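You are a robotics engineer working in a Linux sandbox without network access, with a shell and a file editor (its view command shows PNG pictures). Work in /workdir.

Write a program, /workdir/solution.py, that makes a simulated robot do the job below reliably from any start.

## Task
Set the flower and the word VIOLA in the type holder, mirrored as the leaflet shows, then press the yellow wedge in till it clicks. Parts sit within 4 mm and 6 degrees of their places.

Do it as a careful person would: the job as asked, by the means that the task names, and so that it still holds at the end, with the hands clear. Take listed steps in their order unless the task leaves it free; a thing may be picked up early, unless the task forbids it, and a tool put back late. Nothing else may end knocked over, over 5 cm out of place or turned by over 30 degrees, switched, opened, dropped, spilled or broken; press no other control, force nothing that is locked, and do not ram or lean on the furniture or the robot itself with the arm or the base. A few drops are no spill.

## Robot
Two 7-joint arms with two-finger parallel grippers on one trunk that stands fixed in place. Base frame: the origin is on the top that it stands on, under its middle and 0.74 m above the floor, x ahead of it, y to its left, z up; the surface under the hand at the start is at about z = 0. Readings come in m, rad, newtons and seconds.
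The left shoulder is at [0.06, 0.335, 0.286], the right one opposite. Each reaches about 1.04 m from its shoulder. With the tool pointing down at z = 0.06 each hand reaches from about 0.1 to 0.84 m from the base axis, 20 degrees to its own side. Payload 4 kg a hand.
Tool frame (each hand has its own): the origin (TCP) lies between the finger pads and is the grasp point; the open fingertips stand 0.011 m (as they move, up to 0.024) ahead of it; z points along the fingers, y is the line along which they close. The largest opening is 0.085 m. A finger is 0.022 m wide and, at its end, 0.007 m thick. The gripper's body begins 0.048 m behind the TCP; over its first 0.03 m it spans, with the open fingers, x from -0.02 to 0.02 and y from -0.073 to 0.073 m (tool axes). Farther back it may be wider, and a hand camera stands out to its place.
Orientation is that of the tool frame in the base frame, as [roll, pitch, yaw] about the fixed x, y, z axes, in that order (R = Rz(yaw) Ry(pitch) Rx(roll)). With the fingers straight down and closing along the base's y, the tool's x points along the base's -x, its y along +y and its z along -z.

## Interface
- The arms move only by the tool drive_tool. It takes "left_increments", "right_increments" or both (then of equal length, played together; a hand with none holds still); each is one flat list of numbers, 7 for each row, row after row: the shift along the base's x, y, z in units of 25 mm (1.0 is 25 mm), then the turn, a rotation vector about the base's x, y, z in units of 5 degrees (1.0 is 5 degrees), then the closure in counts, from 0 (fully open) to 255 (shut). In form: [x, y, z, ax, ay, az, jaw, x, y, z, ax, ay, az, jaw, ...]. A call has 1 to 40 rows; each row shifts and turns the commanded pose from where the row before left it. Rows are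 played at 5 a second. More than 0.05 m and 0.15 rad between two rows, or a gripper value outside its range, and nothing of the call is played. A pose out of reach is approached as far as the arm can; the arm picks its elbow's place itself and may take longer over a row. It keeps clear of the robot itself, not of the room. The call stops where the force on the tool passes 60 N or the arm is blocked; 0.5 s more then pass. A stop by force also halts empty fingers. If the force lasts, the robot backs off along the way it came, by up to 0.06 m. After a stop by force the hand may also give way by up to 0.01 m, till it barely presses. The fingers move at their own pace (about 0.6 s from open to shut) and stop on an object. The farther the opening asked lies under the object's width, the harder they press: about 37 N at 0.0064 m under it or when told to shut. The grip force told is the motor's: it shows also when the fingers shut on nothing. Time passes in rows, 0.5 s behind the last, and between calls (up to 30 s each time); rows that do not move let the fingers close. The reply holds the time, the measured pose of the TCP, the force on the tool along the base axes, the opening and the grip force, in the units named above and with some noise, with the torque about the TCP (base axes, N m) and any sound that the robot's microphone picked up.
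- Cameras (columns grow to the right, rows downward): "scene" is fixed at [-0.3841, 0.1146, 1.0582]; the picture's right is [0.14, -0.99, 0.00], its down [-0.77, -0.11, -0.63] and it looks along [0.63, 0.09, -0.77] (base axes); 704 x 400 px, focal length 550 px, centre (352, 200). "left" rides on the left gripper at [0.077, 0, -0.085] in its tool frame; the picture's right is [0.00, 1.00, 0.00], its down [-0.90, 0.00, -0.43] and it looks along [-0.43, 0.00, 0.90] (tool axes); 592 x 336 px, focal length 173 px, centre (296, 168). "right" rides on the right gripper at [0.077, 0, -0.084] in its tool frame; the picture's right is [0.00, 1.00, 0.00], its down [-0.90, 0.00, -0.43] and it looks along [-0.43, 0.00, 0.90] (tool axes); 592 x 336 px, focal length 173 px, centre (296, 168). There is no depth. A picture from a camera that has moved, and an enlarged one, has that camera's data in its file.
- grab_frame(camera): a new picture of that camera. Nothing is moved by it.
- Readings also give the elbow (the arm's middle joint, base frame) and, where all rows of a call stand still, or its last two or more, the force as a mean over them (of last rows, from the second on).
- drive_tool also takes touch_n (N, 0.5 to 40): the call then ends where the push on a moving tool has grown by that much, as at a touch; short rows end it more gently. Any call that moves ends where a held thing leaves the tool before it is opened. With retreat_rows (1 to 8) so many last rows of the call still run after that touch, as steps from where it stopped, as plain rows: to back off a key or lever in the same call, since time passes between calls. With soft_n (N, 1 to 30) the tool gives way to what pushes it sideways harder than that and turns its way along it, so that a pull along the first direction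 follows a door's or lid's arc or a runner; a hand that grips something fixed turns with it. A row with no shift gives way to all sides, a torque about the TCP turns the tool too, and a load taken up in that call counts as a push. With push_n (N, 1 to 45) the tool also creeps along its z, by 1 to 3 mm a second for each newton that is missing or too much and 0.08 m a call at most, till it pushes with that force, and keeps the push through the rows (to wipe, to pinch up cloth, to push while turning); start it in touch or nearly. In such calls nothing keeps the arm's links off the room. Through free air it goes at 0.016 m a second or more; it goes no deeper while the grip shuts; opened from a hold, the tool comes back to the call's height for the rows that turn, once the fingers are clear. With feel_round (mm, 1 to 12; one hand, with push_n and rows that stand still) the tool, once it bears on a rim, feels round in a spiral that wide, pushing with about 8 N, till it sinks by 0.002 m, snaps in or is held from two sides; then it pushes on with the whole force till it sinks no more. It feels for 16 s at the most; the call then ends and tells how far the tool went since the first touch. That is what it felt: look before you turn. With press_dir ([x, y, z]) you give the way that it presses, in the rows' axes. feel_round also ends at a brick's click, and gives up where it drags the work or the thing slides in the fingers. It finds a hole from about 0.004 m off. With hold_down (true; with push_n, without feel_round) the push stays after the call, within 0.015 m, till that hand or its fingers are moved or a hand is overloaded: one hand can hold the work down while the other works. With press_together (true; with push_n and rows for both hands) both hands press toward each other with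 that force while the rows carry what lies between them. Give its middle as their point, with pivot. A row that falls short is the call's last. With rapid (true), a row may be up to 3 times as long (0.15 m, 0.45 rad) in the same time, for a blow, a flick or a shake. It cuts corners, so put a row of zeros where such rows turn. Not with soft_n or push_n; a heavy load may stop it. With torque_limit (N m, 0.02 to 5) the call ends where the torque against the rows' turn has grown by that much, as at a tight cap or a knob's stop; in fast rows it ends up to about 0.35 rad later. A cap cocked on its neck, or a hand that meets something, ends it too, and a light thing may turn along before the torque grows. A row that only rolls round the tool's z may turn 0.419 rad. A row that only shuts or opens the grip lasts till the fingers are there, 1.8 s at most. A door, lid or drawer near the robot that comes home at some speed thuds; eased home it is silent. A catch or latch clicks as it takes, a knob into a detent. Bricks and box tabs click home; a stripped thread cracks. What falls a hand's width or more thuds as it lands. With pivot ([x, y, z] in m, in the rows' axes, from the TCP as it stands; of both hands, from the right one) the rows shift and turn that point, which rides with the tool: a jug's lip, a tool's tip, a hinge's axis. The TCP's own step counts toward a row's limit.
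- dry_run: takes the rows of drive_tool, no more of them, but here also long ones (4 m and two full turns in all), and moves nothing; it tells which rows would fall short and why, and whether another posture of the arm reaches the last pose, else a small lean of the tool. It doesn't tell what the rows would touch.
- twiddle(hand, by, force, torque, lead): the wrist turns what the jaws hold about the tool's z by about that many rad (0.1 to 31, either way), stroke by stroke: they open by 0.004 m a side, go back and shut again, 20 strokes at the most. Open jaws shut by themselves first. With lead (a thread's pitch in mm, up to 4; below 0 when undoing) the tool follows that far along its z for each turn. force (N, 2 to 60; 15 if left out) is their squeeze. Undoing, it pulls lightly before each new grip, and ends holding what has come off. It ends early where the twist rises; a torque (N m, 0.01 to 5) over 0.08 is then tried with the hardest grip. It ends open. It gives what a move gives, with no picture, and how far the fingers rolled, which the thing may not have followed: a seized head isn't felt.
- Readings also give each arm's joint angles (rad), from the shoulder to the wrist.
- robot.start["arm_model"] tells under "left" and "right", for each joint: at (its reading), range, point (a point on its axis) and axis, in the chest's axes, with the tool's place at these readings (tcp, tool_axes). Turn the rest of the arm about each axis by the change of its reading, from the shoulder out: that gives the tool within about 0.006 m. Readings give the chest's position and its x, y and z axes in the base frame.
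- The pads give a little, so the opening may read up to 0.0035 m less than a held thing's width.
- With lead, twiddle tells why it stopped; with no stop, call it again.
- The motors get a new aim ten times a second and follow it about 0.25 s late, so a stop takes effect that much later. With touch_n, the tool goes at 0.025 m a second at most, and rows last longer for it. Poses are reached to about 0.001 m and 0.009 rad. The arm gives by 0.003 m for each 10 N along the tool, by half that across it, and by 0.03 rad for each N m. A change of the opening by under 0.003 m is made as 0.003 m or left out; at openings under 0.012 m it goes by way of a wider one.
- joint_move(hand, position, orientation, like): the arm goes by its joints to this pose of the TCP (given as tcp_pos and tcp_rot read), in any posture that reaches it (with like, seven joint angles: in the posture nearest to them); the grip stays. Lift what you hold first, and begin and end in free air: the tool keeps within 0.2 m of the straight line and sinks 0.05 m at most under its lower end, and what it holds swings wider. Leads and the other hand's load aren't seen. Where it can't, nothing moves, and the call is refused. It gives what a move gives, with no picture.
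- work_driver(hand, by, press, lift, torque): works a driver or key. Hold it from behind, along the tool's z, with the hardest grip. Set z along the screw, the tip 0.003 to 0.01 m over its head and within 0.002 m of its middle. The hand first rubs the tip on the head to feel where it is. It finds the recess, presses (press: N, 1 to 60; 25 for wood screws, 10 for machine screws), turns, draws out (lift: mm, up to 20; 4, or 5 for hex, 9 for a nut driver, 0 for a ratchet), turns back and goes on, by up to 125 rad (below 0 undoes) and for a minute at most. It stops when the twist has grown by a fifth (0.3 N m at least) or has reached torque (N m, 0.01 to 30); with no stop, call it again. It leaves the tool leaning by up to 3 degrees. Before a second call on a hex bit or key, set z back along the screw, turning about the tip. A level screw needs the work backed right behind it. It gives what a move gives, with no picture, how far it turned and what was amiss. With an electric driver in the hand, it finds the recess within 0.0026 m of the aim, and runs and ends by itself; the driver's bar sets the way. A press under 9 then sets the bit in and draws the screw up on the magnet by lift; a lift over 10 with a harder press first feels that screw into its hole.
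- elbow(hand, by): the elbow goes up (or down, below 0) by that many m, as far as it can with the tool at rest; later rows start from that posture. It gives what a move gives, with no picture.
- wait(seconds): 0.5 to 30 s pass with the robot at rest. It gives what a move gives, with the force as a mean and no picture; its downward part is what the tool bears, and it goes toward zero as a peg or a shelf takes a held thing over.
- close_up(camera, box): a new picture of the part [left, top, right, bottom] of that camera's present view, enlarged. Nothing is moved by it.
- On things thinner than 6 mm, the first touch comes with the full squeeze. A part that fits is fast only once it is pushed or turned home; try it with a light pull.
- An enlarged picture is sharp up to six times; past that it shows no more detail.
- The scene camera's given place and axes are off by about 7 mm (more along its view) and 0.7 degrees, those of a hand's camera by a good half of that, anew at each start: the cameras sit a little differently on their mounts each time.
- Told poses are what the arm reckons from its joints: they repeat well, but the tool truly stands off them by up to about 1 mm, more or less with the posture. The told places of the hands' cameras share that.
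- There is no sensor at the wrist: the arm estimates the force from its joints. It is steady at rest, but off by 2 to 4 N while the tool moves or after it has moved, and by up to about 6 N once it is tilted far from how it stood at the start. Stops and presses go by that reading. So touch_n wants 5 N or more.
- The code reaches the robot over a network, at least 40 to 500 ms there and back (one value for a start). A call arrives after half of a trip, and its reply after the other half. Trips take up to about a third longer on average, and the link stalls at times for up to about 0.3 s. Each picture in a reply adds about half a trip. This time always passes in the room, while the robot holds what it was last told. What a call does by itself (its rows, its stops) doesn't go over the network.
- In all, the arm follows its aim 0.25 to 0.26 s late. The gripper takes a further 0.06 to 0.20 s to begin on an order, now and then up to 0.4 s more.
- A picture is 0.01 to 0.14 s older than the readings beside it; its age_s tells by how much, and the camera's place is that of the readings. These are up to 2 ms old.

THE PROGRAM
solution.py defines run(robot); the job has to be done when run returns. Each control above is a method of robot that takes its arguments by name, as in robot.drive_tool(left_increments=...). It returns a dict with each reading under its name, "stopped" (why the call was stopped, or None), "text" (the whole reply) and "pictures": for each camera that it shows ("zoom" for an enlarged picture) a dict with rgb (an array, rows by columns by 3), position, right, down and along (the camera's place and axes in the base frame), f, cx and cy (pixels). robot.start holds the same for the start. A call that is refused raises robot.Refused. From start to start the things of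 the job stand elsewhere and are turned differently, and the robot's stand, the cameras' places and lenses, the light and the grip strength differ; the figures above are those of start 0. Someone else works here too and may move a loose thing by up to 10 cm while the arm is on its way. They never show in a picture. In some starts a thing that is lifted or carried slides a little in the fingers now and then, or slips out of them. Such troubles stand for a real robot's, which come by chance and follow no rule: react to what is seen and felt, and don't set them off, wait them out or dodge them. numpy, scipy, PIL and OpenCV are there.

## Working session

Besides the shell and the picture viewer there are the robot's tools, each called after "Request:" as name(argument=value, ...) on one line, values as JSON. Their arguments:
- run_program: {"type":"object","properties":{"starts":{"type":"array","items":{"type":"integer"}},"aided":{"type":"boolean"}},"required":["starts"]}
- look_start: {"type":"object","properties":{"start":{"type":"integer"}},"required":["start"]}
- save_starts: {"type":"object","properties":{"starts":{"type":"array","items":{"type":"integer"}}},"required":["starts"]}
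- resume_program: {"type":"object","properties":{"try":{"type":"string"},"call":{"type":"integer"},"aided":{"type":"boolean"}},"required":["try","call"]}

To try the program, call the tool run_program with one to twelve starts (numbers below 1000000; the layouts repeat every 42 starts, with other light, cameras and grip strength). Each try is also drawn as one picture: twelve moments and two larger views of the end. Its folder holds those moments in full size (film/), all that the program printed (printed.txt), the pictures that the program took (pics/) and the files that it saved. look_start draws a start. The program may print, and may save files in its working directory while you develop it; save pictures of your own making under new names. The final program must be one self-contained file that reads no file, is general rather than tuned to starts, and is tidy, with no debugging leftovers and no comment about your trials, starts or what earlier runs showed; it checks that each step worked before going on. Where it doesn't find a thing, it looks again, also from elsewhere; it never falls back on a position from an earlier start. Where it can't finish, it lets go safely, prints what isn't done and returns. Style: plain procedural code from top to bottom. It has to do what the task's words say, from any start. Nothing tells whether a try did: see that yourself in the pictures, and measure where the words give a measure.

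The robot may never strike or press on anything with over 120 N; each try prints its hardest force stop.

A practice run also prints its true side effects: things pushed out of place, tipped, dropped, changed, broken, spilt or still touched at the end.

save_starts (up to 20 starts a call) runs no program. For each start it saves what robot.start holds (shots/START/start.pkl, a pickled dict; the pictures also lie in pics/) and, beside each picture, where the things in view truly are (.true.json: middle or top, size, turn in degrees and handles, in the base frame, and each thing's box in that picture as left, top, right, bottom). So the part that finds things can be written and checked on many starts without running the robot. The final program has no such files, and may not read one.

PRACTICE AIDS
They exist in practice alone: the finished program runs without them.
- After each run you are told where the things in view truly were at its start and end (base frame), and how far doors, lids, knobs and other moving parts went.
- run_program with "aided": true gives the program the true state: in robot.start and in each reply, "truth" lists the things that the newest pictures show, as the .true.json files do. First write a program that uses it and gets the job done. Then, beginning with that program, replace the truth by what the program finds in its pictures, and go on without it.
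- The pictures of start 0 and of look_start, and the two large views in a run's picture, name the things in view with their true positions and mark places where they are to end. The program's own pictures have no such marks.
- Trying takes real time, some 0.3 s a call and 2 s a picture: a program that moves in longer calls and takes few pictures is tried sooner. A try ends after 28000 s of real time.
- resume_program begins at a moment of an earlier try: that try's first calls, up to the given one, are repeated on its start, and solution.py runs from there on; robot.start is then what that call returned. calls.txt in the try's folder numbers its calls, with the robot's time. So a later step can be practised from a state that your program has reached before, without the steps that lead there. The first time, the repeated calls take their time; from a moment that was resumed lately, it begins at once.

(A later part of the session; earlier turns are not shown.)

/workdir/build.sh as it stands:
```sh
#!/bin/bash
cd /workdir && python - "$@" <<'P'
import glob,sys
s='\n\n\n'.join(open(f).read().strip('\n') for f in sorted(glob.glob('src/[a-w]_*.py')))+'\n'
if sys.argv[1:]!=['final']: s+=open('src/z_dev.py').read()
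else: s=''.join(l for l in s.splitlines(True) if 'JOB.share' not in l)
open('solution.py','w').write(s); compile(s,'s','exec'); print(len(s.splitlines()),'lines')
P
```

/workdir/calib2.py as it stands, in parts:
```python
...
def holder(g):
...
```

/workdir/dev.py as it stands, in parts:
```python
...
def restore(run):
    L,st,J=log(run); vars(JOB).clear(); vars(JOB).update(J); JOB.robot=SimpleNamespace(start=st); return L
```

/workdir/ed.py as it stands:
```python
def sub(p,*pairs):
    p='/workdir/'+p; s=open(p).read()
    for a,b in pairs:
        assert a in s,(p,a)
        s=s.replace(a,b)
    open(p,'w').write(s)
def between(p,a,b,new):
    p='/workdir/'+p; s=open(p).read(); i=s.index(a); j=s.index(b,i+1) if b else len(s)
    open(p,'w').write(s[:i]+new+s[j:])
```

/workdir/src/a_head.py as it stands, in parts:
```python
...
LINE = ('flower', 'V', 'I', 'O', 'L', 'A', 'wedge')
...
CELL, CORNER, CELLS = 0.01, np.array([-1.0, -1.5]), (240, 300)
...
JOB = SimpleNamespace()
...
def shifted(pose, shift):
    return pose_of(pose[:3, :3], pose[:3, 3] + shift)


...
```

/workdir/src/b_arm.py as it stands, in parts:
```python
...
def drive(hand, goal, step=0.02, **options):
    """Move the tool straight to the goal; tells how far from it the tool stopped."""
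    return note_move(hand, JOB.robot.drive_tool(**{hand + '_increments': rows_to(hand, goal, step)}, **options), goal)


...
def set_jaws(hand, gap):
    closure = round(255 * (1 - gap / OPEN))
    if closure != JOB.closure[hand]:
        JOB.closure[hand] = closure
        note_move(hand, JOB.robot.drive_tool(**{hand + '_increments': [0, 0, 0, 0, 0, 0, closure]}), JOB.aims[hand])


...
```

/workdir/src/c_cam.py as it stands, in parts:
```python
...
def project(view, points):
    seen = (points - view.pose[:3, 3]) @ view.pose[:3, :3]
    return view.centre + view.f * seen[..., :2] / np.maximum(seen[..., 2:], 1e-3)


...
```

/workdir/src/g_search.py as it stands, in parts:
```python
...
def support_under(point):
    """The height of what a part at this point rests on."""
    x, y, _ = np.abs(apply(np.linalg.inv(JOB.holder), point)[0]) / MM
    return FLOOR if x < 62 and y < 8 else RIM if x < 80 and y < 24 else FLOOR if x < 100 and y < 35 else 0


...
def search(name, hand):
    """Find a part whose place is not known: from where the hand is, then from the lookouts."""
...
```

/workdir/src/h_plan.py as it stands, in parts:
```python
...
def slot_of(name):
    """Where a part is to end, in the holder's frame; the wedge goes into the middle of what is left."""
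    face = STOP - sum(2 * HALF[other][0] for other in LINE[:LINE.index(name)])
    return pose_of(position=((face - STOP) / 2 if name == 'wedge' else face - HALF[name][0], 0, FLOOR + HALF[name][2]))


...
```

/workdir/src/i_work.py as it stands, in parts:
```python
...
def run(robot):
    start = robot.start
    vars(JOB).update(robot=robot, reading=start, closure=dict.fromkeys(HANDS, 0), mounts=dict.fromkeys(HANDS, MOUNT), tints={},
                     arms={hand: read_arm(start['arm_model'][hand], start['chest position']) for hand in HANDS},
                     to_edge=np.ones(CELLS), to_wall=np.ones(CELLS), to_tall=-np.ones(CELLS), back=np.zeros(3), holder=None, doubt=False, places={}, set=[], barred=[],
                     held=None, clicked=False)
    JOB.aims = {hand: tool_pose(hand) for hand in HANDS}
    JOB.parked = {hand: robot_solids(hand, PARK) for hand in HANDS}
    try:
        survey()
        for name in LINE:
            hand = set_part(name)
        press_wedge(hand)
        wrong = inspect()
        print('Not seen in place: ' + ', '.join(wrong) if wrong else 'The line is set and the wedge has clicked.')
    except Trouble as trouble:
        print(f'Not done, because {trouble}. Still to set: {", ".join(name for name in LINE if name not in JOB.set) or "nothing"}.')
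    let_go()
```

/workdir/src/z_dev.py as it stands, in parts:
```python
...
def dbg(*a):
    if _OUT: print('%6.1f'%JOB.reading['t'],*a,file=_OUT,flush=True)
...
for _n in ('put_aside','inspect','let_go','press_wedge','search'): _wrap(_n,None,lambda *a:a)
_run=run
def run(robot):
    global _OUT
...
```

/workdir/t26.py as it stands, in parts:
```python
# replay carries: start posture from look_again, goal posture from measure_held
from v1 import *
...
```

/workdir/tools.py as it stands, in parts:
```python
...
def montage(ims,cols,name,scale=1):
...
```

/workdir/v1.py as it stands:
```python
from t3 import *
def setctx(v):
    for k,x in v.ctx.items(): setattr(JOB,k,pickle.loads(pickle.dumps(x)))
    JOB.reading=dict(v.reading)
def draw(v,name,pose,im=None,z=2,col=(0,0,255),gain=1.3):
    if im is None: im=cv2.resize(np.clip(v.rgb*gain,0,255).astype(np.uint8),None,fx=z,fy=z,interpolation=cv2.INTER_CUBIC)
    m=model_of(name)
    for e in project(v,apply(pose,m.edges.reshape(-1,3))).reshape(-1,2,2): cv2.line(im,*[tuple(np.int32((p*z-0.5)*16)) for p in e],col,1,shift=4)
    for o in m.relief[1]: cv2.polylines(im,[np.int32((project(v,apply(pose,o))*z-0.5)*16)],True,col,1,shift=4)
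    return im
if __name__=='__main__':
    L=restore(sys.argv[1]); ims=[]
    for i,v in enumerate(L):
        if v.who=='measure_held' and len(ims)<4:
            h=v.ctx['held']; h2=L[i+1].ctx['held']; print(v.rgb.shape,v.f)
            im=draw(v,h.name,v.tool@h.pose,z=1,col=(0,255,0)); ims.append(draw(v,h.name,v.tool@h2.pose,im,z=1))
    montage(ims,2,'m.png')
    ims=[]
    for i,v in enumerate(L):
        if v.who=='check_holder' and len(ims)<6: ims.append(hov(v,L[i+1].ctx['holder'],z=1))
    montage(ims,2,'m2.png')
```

```bash
cd /workdir && cp /tmp/src_bak1/b_arm.py src/b_arm.py && python - <<'P'
from ed import *
sub('src/i_work.py',("to_edge=np.ones(CELLS), to_wall","to_wall"))
sub('src/z_dev.py',("_run=run\n","""_DROP=True
_lower=lower; _dropped=set()
def lower(goal):
    name=JOB.held.name; rng=np.random.default_rng(int(JOB.robot.start['pictures']['scene']['rgb'].sum())%100000+LINE.index(name))
    if _DROP and name not in _dropped and support_under(goal[:3,3]) and rng.random()<0.45:
        _dropped.add(name); hand=JOB.held.hand; low=goal@np.linalg.inv(JOB.held.pose)
        drive(hand,shifted(low,np.r_[rng.normal(0,0.006,2),rng.uniform(0.04,0.08)])); dbg('> FORCEDROP')
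        set_jaws(hand,JOB.held.grip.width+0.008); set_jaws(hand,0)
    return _lower(goal)
_run=run
"""))
P
./build.sh
```

```text
1426 lines
```

Request:
run_program(starts=[42,43,45,47,48,51,55,57], aided=true)

```text
start 42: the program ran to its end; ended at 119 s after 80 calls; force stops 0; side effects: none; picture: runs/022_start42/film.png
truly, at the start (base frame, m): type holder middle [0.308, 0.234, 0.014], turned -132.0 degrees; flower block middle [0.416, 0.234, 0.013], turned 175.0 degrees; letter v block middle [0.363, 0.163, 0.013], turned 55.0 degrees; letter i block middle [0.286, 0.096, 0.013], turned -150.0 degrees; letter o block middle [0.461, 0.166, 0.013], turned 60.0 degrees; letter l block middle [0.185, 0.266, 0.013], turned 13.0 degrees; letter a block middle [0.21, 0.057, 0.013], turned -108.0 degrees; yellow wedge middle [0.374, 0.421, 0.008], turned -67.0 degrees; leaflet middle [0.567, 0.051, 0.133], turned -140.0 degrees; letter t block middle [0.437, 0.398, 0.013], turned -131.0 degrees; letter f block middle [0.14, 0.1, 0.013], turned -141.0 degrees
truly, at the end (base frame, m): type holder middle [0.308, 0.234, 0.014], turned -132.0 degrees; flower block middle [0.27, 0.192, 0.029], turned -132.0 degrees; letter v block middle [0.294, 0.216, 0.034], turned -104.0 degrees; letter i block middle [0.286, 0.096, 0.013], turned -150.0 degrees; letter o block middle [0.461, 0.166, 0.013], turned 60.0 degrees; letter l block middle [0.185, 0.266, 0.013], turned 13.0 degrees; letter a block middle [0.21, 0.057, 0.013], turned -108.0 degrees; yellow wedge middle [0.374, 0.421, 0.008], turned -67.0 degrees
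Not done, because the V cannot be reached. Still to set: V, I, O, L, A, wedge.

start 43: the program ran to its end; ended at 198 s after 105 calls; force stops 0; side effects: none; picture: runs/022_start43/film.png
truly, at the start (base frame, m): type holder middle [0.293, 0.128, 0.014], turned 36.0 degrees; flower block middle [0.359, 0.335, 0.013], turned 13.0 degrees; letter v block middle [0.2, 0.323, 0.013], turned 129.0 degrees; letter i block middle [0.317, 0.368, 0.013], turned -40.0 degrees; letter o block middle [0.383, 0.251, 0.013], turned 35.0 degrees; letter l block middle [0.239, 0.232, 0.013], turned -123.0 degrees; letter a block middle [0.083, 0.142, 0.013], turned -68.0 degrees; yellow wedge middle [0.23, 0.403, 0.008], turned -9.0 degrees; letter t block middle [0.437, 0.397, 0.013], turned -131.0 degrees; leaflet middle [0.604, 0.063, 0.133], turned -129.0 degrees; letter f block middle [0.14, 0.1, 0.013], turned -141.0 degrees
truly, at the end (base frame, m): type holder middle [0.293, 0.128, 0.014], turned 36.0 degrees; flower block middle [0.339, 0.161, 0.029], turned 37.0 degrees; letter v block middle [0.313, 0.142, 0.03], turned 36.0 degrees; letter i block middle [0.317, 0.368, 0.013], turned -40.0 degrees; letter o block middle [0.383, 0.251, 0.013], turned 35.0 degrees; letter l block middle [0.239, 0.232, 0.013], turned -123.0 degrees; letter a block middle [0.083, 0.142, 0.013], turned -68.0 degrees; yellow wedge middle [0.23, 0.403, 0.008], turned -9.0 degrees
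Not done, because the V cannot be reached. Still to set: V, I, O, L, A, wedge.

start 45: the program ran to its end; ended at 675 s after 396 calls; force stops 0; side effects: none; picture: runs/022_start45/film.png
truly, at the start (base frame, m): type holder middle [0.14, 0.035, 0.014], turned -89.0 degrees; flower block middle [0.181, 0.292, 0.013], turned -130.0 degrees; letter v block middle [0.243, 0.071, 0.013], turned 16.0 degrees; letter i block middle [0.23, 0.001, 0.013], turned -117.0 degrees; letter o block middle [0.367, 0.179, 0.013], turned -47.0 degrees; letter l block middle [0.272, -0.189, 0.013], turned 74.0 degrees; letter a block middle [0.163, -0.108, 0.013], turned 92.0 degrees; yellow wedge middle [0.38, 0.118, 0.008], turned -131.0 degrees; leaflet middle [0.548, -0.03, 0.133], turned -85.0 degrees; letter f block middle [0.228, -0.23, 0.013], turned -96.0 degrees; letter t block middle [0.228, 0.19, 0.013], turned -86.0 degrees
truly, at the end (base frame, m): type holder middle [0.14, 0.035, 0.014], turned -89.0 degrees; flower block middle [0.141, -0.022, 0.029], turned -89.0 degrees; letter v block middle [0.14, 0.0, 0.029], turned -89.0 degrees; letter i block middle [0.14, 0.016, 0.029], turned -89.0 degrees; letter o block middle [0.14, 0.034, 0.029], turned -89.0 degrees; letter l block middle [0.14, 0.054, 0.029], turned -89.0 degrees; letter a block middle [0.139, 0.073, 0.029], turned -89.0 degrees; yellow wedge middle [0.143, 0.093, 0.04], turned 91.0 degrees
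Not done, because the wedge cannot be reached. Still to set: wedge.

start 47: the program ran to its end; ended at 184 s after 112 calls; force stops 0; side effects: none; picture: runs/022_start47/film.png
truly, at the start (base frame, m): type holder middle [0.32, -0.164, 0.014], turned -180.0 degrees; flower block middle [0.202, -0.022, 0.013], turned -30.0 degrees; letter v block middle [0.194, 0.203, 0.013], turned 4.0 degrees; letter i block middle [0.373, -0.254, 0.013], turned 153.0 degrees; letter o block middle [0.281, -0.002, 0.013], turned -54.0 degrees; letter l block middle [0.256, 0.089, 0.013], turned 79.0 degrees; letter a block middle [0.323, -0.254, 0.013], turned 82.0 degrees; yellow wedge middle [0.079, -0.107, 0.008], turned 145.0 degrees; leaflet middle [0.574, -0.102, 0.133], turned -91.0 degrees
truly, at the end (base frame, m): type holder middle [0.32, -0.164, 0.014], turned -180.0 degrees; flower block middle [0.264, -0.164, 0.029], turned 180.0 degrees; letter v block middle [0.293, -0.166, 0.034], turned -172.0 degrees; letter i block middle [0.373, -0.254, 0.013], turned 153.0 degrees; letter o block middle [0.281, -0.002, 0.013], turned -54.0 degrees; letter l block middle [0.256, 0.089, 0.013], turned 79.0 degrees; letter a block middle [0.323, -0.254, 0.013], turned 82.0 degrees; yellow wedge middle [0.079, -0.107, 0.008], turned 145.0 degrees
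Not done, because the V cannot be reached. Still to set: V, I, O, L, A, wedge.

start 48: the program ran to its end; ended at 142 s after 100 calls; force stops 0; side effects: none; picture: runs/022_start48/film.png
truly, at the start (base frame, m): type holder middle [0.271, 0.225, 0.014], turned -134.0 degrees; flower block middle [0.469, 0.221, 0.013], turned 118.0 degrees; letter v block middle [0.407, 0.186, 0.013], turned -90.0 degrees; letter i block middle [0.187, 0.104, 0.013], turned 70.0 degrees; letter o block middle [0.52, 0.317, 0.013], turned 105.0 degrees; letter l block middle [0.233, 0.052, 0.013], turned -87.0 degrees; letter a block middle [0.326, 0.108, 0.013], turned 13.0 degrees; yellow wedge middle [0.202, 0.295, 0.008], turned 55.0 degrees; leaflet middle [0.516, 0.013, 0.133], turned -143.0 degrees; letter f block middle [0.14, 0.1, 0.013], turned -141.0 degrees; letter t block middle [0.437, 0.398, 0.013], turned -131.0 degrees
truly, at the end (base frame, m): type holder middle [0.271, 0.225, 0.014], turned -134.0 degrees; flower block middle [0.232, 0.184, 0.029], turned -134.0 degrees; letter v block middle [0.247, 0.199, 0.029], turned -134.0 degrees; letter i block middle [0.267, 0.223, 0.033], turned 46.0 degrees; letter o block middle [0.52, 0.317, 0.013], turned 105.0 degrees; letter l block middle [0.233, 0.052, 0.013], turned -87.0 degrees; letter a block middle [0.326, 0.108, 0.013], turned 13.0 degrees; yellow wedge middle [0.202, 0.295, 0.008], turned 55.0 degrees
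Not done, because the I cannot be reached. Still to set: I, O, L, A, wedge.

start 51: the program ran to its end; ended at 232 s after 121 calls; force stops 0; side effects: none; picture: runs/022_start51/film.png
truly, at the start (base frame, m): type holder middle [0.184, -0.004, 0.014], turned -78.0 degrees; flower block middle [0.385, 0.264, 0.013], turned 57.0 degrees; letter v block middle [0.022, 0.091, 0.013], turned 117.0 degrees; letter i block middle [0.268, -0.159, 0.013], turned -36.0 degrees; letter o block middle [0.082, -0.043, 0.013], turned -65.0 degrees; letter l block middle [0.317, -0.173, 0.013], turned -84.0 degrees; letter a block middle [0.012, -0.121, 0.013], turned 179.0 degrees; yellow wedge middle [0.045, 0.177, 0.008], turned 152.0 degrees; leaflet middle [0.547, -0.023, 0.133], turned -92.0 degrees; letter t block middle [0.178, 0.24, 0.013], turned -86.0 degrees
truly, at the end (base frame, m): type holder middle [0.184, -0.004, 0.014], turned -78.0 degrees; flower block middle [0.196, -0.059, 0.029], turned -78.0 degrees; letter v block middle [0.187, -0.01, 0.032], turned -163.0 degrees; letter i block middle [0.268, -0.159, 0.013], turned -36.0 degrees; letter o block middle [0.082, -0.043, 0.013], turned -65.0 degrees; letter l block middle [0.317, -0.173, 0.013], turned -84.0 degrees; letter a block middle [0.012, -0.121, 0.013], turned 179.0 degrees; yellow wedge middle [0.045, 0.177, 0.008], turned 152.0 degrees
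Not done, because the V cannot be reached. Still to set: V, I, O, L, A, wedge.

start 55: the program ran to its end; ended at 726 s after 455 calls; force stops 0; side effects: none; picture: runs/022_start55/film.png
truly, at the start (base frame, m): type holder middle [0.188, 0.08, 0.014], turned -90.0 degrees; flower block middle [0.257, 0.054, 0.013], turned 15.0 degrees; letter v block middle [0.336, 0.23, 0.013], turned 173.0 degrees; letter i block middle [0.108, 0.014, 0.013], turned 176.0 degrees; letter o block middle [0.219, 0.246, 0.013], turned 80.0 degrees; letter l block middle [0.369, -0.05, 0.013], turned 4.0 degrees; letter a block middle [0.263, -0.106, 0.013], turned 10.0 degrees; yellow wedge middle [0.208, 0.359, 0.008], turned 0.0 degrees; leaflet middle [0.544, -0.004, 0.133], turned -104.0 degrees; letter f block middle [0.178, -0.13, 0.013], turned -96.0 degrees; letter t block middle [0.178, 0.29, 0.013], turned -86.0 degrees
truly, at the end (base frame, m): type holder middle [0.188, 0.08, 0.014], turned -90.0 degrees; flower block middle [0.188, 0.024, 0.029], turned -90.0 degrees; letter v block middle [0.188, 0.045, 0.029], turned -90.0 degrees; letter i block middle [0.188, 0.062, 0.029], turned 90.0 degrees; letter o block middle [0.188, 0.079, 0.029], turned -89.0 degrees; letter l block middle [0.188, 0.099, 0.029], turned -90.0 degrees; letter a block middle [0.188, 0.119, 0.029], turned -90.0 degrees; yellow wedge middle [0.188, 0.139, 0.031], turned -90.0 degrees
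The line is set and the wedge has clicked.

start 57: the program ran to its end; ended at 421 s after 275 calls; force stops 0; side effects: none; picture: runs/022_start57/film.png
truly, at the start (base frame, m): type holder middle [0.235, 0.151, 0.014], turned -100.0 degrees; flower block middle [0.231, 0.312, 0.013], turned -90.0 degrees; letter v block middle [0.373, 0.227, 0.013], turned 104.0 degrees; letter i block middle [0.413, 0.133, 0.013], turned -35.0 degrees; letter o block middle [0.32, 0.161, 0.013], turned -76.0 degrees; letter l block middle [0.125, 0.114, 0.013], turned -45.0 degrees; letter a block middle [0.403, 0.268, 0.013], turned -88.0 degrees; yellow wedge middle [0.343, 0.021, 0.008], turned 21.0 degrees; leaflet middle [0.581, 0.139, 0.133], turned -95.0 degrees; letter f block middle [0.228, -0.03, 0.013], turned -96.0 degrees; letter t block middle [0.228, 0.39, 0.013], turned -86.0 degrees
truly, at the end (base frame, m): type holder middle [0.235, 0.151, 0.014], turned -100.0 degrees; flower block middle [0.226, 0.095, 0.029], turned -100.0 degrees; letter v block middle [0.23, 0.116, 0.029], turned -100.0 degrees; letter i block middle [0.232, 0.133, 0.029], turned -100.0 degrees; letter o block middle [0.24, 0.164, 0.034], turned -85.0 degrees; letter l block middle [0.125, 0.114, 0.013], turned -45.0 degrees; letter a block middle [0.403, 0.268, 0.013], turned -88.0 degrees; yellow wedge middle [0.343, 0.021, 0.008], turned 21.0 degrees
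Not done, because the O cannot be reached. Still to set: O, L, A, wedge.
```

```bash
cd /workdir && python sm.py 022 | sed -E 's/>inspect( ok\([^)]*\)){7}/>inspect7/' | cut -c1-420; cat > t27.py <<'P'
from v1 import *
ims=[]
for run in sorted(glob.glob('runs/'+sys.argv[1]+'*')):
    L=restore(run[5:]); V=[(i,v) for i,v in enumerate(L[:-1]) if v.who=='look_again' and v.ctx['holder'] is not None]
    V=[(i,v) for i,v in enumerate(L[:-1]) if v.who in('look_again','scan') and v.t>30 and abs(project(v,JOB.holder@slot_of(LINE[min(len(v.ctx['set']),6)])@np.r_[0,0,0,1.][:,None][:,0][None].T[:,0][:4][None].T[:,0] if 0 else (JOB.holder@slot_of(LINE[min(len(v.ctx['set']),6)]))[:3,3])-(296,168)).max()<130 and len(v.ctx['set'])==len(JOB.set)]
    if len(JOB.set)==7: continue
    pick=[V[0],V[len(V)//2],V[-1]] if V else []
    for i,v in pick:
        im=np.clip(v.rgb*1.3,0,255).astype(np.uint8)
        for n,p in L[i+1].ctx['places'].items():
            if between(v.pose,p)[2,3]>0.04 and n==LINE[len(JOB.set)]: im=draw(v,n,p,im,z=1)
        cv2.putText(im,'%s %s %s %.0f'%(run[9:],v.name,v.who,v.t),(3,16),0,0.6,(255,255,0),2); ims.append(im)
montage(ims,3,'m.png',0.7)
P
python t27.py 022
```

```text
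022_start42  fr0:-0.3/0.0
  68:V[r 0] >FORCEDROP h33.3 noseat NOPLAN NOPLAN NOPLAN >let_go END t119.3 cpu21
022_start43  fl0:-0.6/0.32
  92:V[r 20] notake 119:[r -10] notake 131:[r -10] >FORCEDROP h33.2 noseat NOPLAN NOPLAN NOPLAN >let_go END t197.4 cpu27
022_start45  fr0:-0.5/0.0 Vr0:-0.8/0.33
  118:I[r 0] SLIP notravel noseat 131:[rx 0>0] h-0.5 167:[r 0] SLIP notravel noseat 184:[r 0] h-0.3 ok(0.0)
  215:O[l 0] SLIP notravel noseat 239:[l 0] h-0.7 ok(-0.32)
  268:L[l 0] notake 283:[l 10] notake 293:[r 0] h0.2 ok(-0.33) Al0:-0.1/0.33
  387:w[l -40>50] SLIP notravel nodown 413:[l 0>0] SLIP notravel nodown 432:[l 0>0] h-0.4 458:[l -40>50] h1.8 502:[r 0] SLIP notravel noseat 527:[l -40>50] h2.4 573:[r 0] >FORCEDROP h32.5 noseat NOPLAN NOPLAN NOPLAN >let_go END t674.6 cpu73
022_start47 
  28:f[l 0] slid(-0.5,-4.0,0) h0.4 ok(0.0)
  86:V[r 0] >FORCEDROP h32.8 noseat NOPLAN NOPLAN NOPLAN >let_go END t184.3 cpu35
022_start48  fr0:-0.0/0.01 Vr0:0.4/0.0
  103:I[r 0] >FORCEDROP h33.0 noseat NOPLAN NOPLAN NOPLAN >let_go END t142.3 cpu20
022_start51 
  29:f[l 0] >FORCEDROP h32.5 noseat 82:[l 0] h-0.4 ok(-0.0)
  114:V[r 0] >FORCEDROP h32.4 noseat NOPLAN 172:[lx 20>20] notake NOPLAN 200:[lx 20>20] notake NOPLAN >let_go END t231.8 cpu37
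022_start55 
  26:f[l 0] >FORCEDROP h33.2 noseat 65:[l 0] notake 72:[l 0] notake NOPLAN NOPLAN 100:[r 0] notake 114:[r 0] notake 128:[r 0] notake 138:[r 0] slid(1.5,2.5,-12) h3.2 ok(-0.0)
  166:V[l 0] DQ h-0.8 ok(-0.34) Il-10:-0.6/0.0
  242:O[r 0] >FORCEDROP h32.5 noseat 270:[rx 0>0] SLIP notravel nodown 290:[r 10>10] notake 297:[lx -40>50] notake 312:[lx -40>50] h1.0 350:[r 0] h-0.3 ok(-0.97) Lr0:0.4/-0.33
  426:A[r 10] >FORCEDROP h32.4 noseat 458:[r 0] notake 472:[r 10] notake 474:[r 0] h0.3 ok(0.0)
  499:w[rx 0>0] h0.4 528:[r -40>50] REFUSED h1.1 562:[r 10] >FORCEDROP h32.5 noseat 586:[r -40>50] h1.5 623:[r 0] SLIP notake 638:[r 50>-40] REFUSED REFUSED REFUSED h-1.2 678:[r 0] h0.1 ok(0.0) >press_wedge {['heard: snap']} >inspect7 >let_go END t725.8 cpu101
022_start57 
  24:f[r 0] notake 51:[r 10] notake 53:[lx 40>40] h0.2 92:[l -10] >FORCEDROP h32.9 noseat 118:[rx 0>0] h-0.8 154:[rx -40>50] h0.2 188:[r 0] h-0.2 ok(-0.0) Vr0:-0.1/-0.0
  259:I[r 0] >FORCEDROP h33.3 noseat NOPLAN NOPLAN 291:[lx 50>-40] slid(-0.0,2.5,-0) h3.2 340:[r 0] h-1.0 ok(-0.33)
  382:O[r 0] >FORCEDROP h32.8 noseat NOPLAN NOPLAN NOPLAN >let_go END t421.2 cpu60
```

View /workdir/m.png

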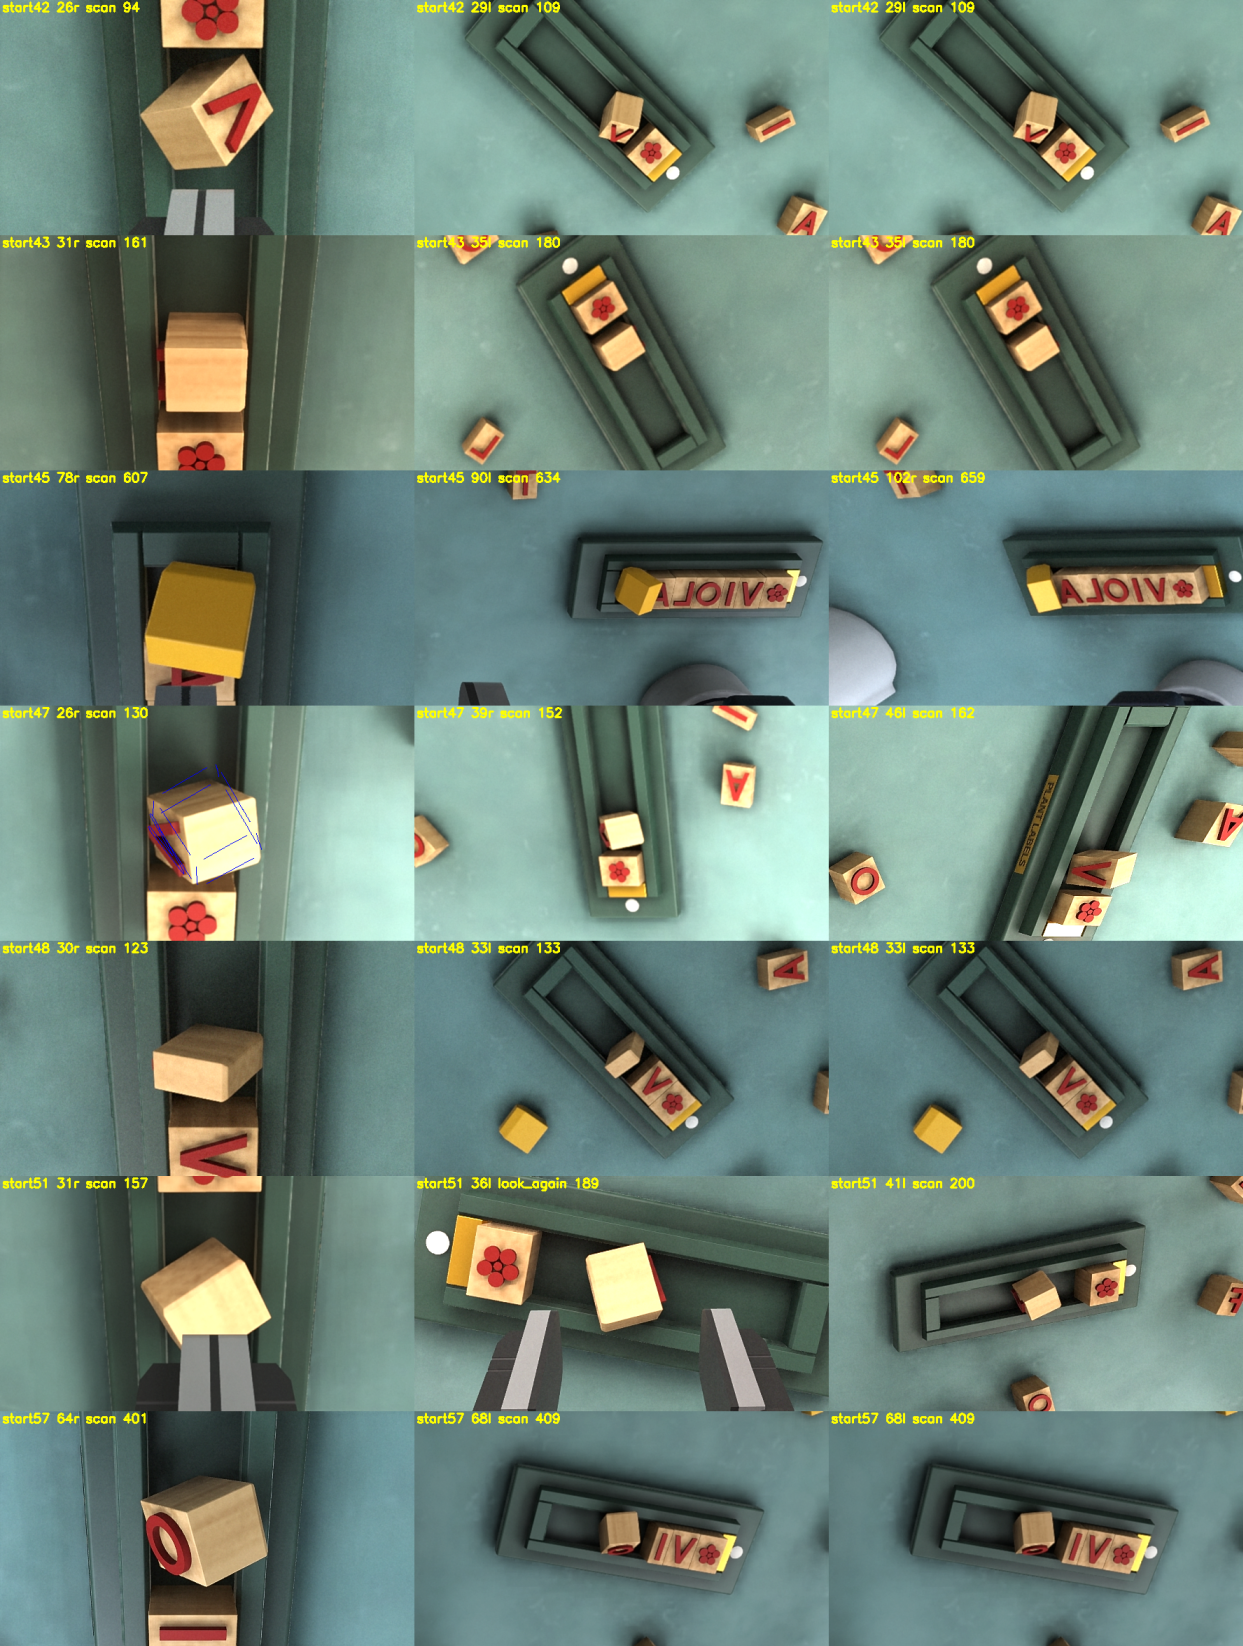

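```bash
cd /workdir && for s in 022_start42 022_start43 022_start45 022_start47 022_start48 022_start51 022_start55 022_start57 021_start27 021_start26; do echo == $s; grep -E "recognise|identify" runs/$s/out.txt | awk '$1>45' | sed -e 's/np\.//g; s/float32//g; s/float64//g' | python -c "
import sys,re
buf=[]
for l in sys.stdin:
    if 'recognise' in l: buf.append(re.search(r'recognise \((.*?)\)',l).group(1).replace(\"'\",'').replace(',',''))
    else:
        m=re.search(r\"'\((\S+) (\S+) (\S+)\|(\S+) (\S+) (\S+)\)', (\S+), '(.*?)'\",l)
        if m and float(m.group(3))>18:
            b=max(buf,key=lambda s:int(s.split()[3])); print('  ',l.split()[0],'z',m.group(3),m.group(4),m.group(5),'ag',m.group(7),m.group(8),'|',b)
        buf=[]
" | head -9; done
```

```text
== 022_start42
   94.2 z 27.7 0.0 -0.0 ag 0.67 TE(-10.8 0.8|18.5) z34.0 | V 7 0.016 1426 0.67 0.48
   109.1 z 26.2 20.5 -90.0 ag 0.89 TE(4.9 -1.5|-55.5) z34.0 | V 5 0.016 973 0.89 0.39
   109.1 z 26.3 19.8 -90.0 ag 0.88 TE(5.2 -0.0|-56.2) z34.0 | V 5 0.016 958 0.88 0.47
== 022_start43
   161.2 z 29.8 90.0 0.0 ag 1.0 TE(-2.0 0.6|79.9) z30.0 | V 5 0.027 920 0.97 0.58
   180.4 z 31.0 -180.0 -0.0 ag 0.96 TE(2.9 2.1|-7.9) z30.0 | V 5 0.016 838 0.96 0.55
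   180.4 z 31.0 -180.0 -0.0 ag 0.97 TE(3.0 2.0|-7.1) z30.0 | V 5 0.016 832 0.97 0.59
== 022_start45
   629.0 z 23.8 85.9 -90.0 ag 0.93 TE(-2.1 -4.4|-5.1) z40.0 | wedge 4 0.027 1171 0.9 0.5
   647.4 z 23.8 -97.4 -90.0 ag 0.94 TE(-3.9 -4.1|-8.4) z40.0 | wedge 4 0.027 1147 0.91 0.41
   665.8 z 23.7 -0.5 -90.0 ag 0.94 TE(-2.0 -3.3|88.5) z40.0 | wedge 4 0.027 1171 0.9 0.39
== 022_start47
   130.4 z 26.2 -58.5 -90.0 ag 0.94 TE(0.4 -2.4|-66.5) z34.0 | V 5 0.027 1085 0.87 0.36
   152.3 z 26.2 -111.1 90.0 ag 0.92 TE(3.9 -1.0|-76.9) z34.0 | V 5 0.027 989 0.89 0.48
   173.2 z 26.2 -109.8 90.0 ag 0.92 TE(4.3 -1.3|-78.2) z34.0 | V 5 0.027 981 0.87 0.3
== 022_start48
   123.3 z 21.8 -137.6 -90.0 ag 0.93 TE(-1.5 -2.0|-3.6) z33.0 | I 5 0.027 642 0.98 0.37
   132.7 z 21.8 -136.9 -90.0 ag 0.82 TE(-2.8 -6.0|-2.9) z33.0 | I 5 0.016 623 0.82 0.54
   132.7 z 21.8 -136.1 -90.0 ag 0.82 TE(-2.5 -6.0|-2.1) z33.0 | I 5 0.016 609 0.82 0.5
== 022_start51
   81.9 z 27.8 0.0 0.0 ag 0.91 TE(0.4 -0.6|0.5) z29.0 | flower 8 0.016 2479 0.91 0.57
   87.5 z 27.8 0.0 0.0 ag 0.9 TE(0.0 -0.4|0.5) z29.0 | flower 8 0.016 2494 0.9 0.68
   157.2 z 31.0 180.0 0.0 ag 0.94 TE(1.6 -5.4|-63.1) z32.0 | V 5 0.027 822 0.81 0.31
   171.8 z 29.8 -90.0 0.0 ag 0.96 TE(1.7 0.6|3.4) z32.0 | V 5 0.027 1337 0.94 0.58
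   188.9 z 26.2 -128.2 90.0 ag 0.99 TE(-1.0 1.3|-68.8) z32.0 | V 5 0.027 989 1.0 0.85
   200.5 z 29.8 -90.0 -0.0 ag 0.95 TE(0.7 0.1|-84.8) z32.0 | V 5 0.027 1308 0.93 0.48
   216.9 z 26.2 -128.3 90.0 ag 0.99 TE(-1.5 1.1|-68.7) z32.0 | V 5 0.027 1011 1.0 0.88
== 022_start55
   65.0 z 27.7 0.0 0.0 ag 0.72 TE(-6.6 -0.6|40.6) z34.0 | flower 8 0.016 1982 0.72 0.36
   72.4 z 27.8 -0.0 0.0 ag 0.7 TE(-5.9 -1.6|83.3) z34.0 | flower 8 0.016 1581 0.7 0.23
   79.6 z 26.7 173.2 90.0 ag 0.72 TE(6.8 -0.6|89.8) z34.0 | flower 8 0.016 1406 0.65 0.43
   87.6 z 26.7 11.8 -90.0 ag 0.89 TE(3.6 -0.5|-85.2) z34.0 | I 8 0.027 1107 0.57 0.4
   99.7 z 27.7 -0.0 -0.0 ag 0.57 TE(-5.3 1.4|86.6) z34.0 | F 8 0.027 1116 0.5 0.36
   113.5 z 27.7 0.0 0.0 ag 0.8 TE(-6.2 0.2|0.4) z34.0 | flower 8 0.016 2333 0.8 0.59
   120.8 z 27.7 0.0 -0.0 ag 0.81 TE(-6.5 -0.4|-3.8) z34.0 | flower 8 0.016 1999 0.81 0.3
   138.3 z 27.8 -0.0 -0.0 ag 0.8 TE(-6.2 0.6|10.6) z34.0 | flower 8 0.016 2067 0.8 0.37
   141.9 z 27.8 0.0 -0.0 ag 0.8 TE(-5.7 0.5|7.0) z34.0 | flower 8 0.016 2050 0.8 0.44
== 022_start57
   118.4 z 40.8 90.0 0.0 ag 1.0 TE(0.6 -2.6|74.9) z41.0 | flower 5 0.016 1031 1.0 0.61
   132.8 z 40.8 90.0 -0.0 ag 0.97 TE(-0.2 -0.0|11.2) z41.0 | flower 5 0.016 1744 0.97 0.62
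   282.3 z 29.8 90.0 0.0 ag 0.98 TE(-0.6 -1.2|-14.5) z30.0 | I 5 0.016 818 0.98 0.82
   291.1 z 29.8 90.0 0.0 ag 0.9 TE(4.1 -0.4|-76.1) z30.0 | I 5 0.016 832 0.9 0.79
   291.1 z 40.8 90.0 0.0 ag 0.92 TE(6.9 3.0|-67.3) z30.0 | I 5 0.027 829 0.92 0.87
   313.8 z 40.7 90.0 -0.0 ag 0.96 TE(0.7 -1.6|-14.4) z30.0 | I 5 0.016 615 0.99 0.73
   400.6 z 27.2 165.1 90.0 ag 0.85 TE(1.1 -2.1|-80.1) z34.0 | O 5 0.016 1167 0.85 0.39
   409.1 z 27.2 9.1 -90.0 ag 0.92 TE(5.2 0.3|-85.9) z34.0 | O 5 0.027 1190 0.83 0.39
   409.1 z 27.2 10.0 -90.0 ag 0.92 TE(5.2 0.3|-85.0) z34.0 | O 5 0.027 1188 0.84 0.39
== 021_start27
   72.7 z 40.8 90.0 -0.0 ag 1.0 TE(-0.8 -1.7|4.5) z41.0 | flower 5 0.027 985 1.0 0.72
   95.7 z 40.8 -90.0 0.0 ag 1.0 TE(-1.7 -0.7|-86.2) z41.0 | flower 5 0.016 868 0.93 0.57
   95.7 z 40.8 90.0 -0.0 ag 1.0 TE(-1.7 -0.7|-78.8) z41.0 | flower 5 0.016 856 0.93 0.57
   95.7 z 40.8 -90.0 0.0 ag 1.0 TE(-1.7 -0.7|-77.1) z41.0 | flower 5 0.016 854 0.95 0.62
   95.7 z 40.8 90.0 -0.0 ag 1.0 TE(-1.7 -0.7|-80.3) z41.0 | flower 5 0.016 863 0.93 0.57
   95.7 z 40.8 90.0 -0.0 ag 1.0 TE(-1.7 -0.7|-79.5) z41.0 | flower 5 0.027 839 1.0 0.71
== 021_start26
   64.7 z 27.8 -0.0 0.0 ag 0.93 TE(0.2 -0.9|-0.6) z29.0 | flower 8 0.016 2509 0.93 0.5
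   69.3 z 27.8 0.0 0.0 ag 0.91 TE(-0.2 -0.9|-0.1) z29.0 | flower 8 0.016 2488 0.91 0.5
```

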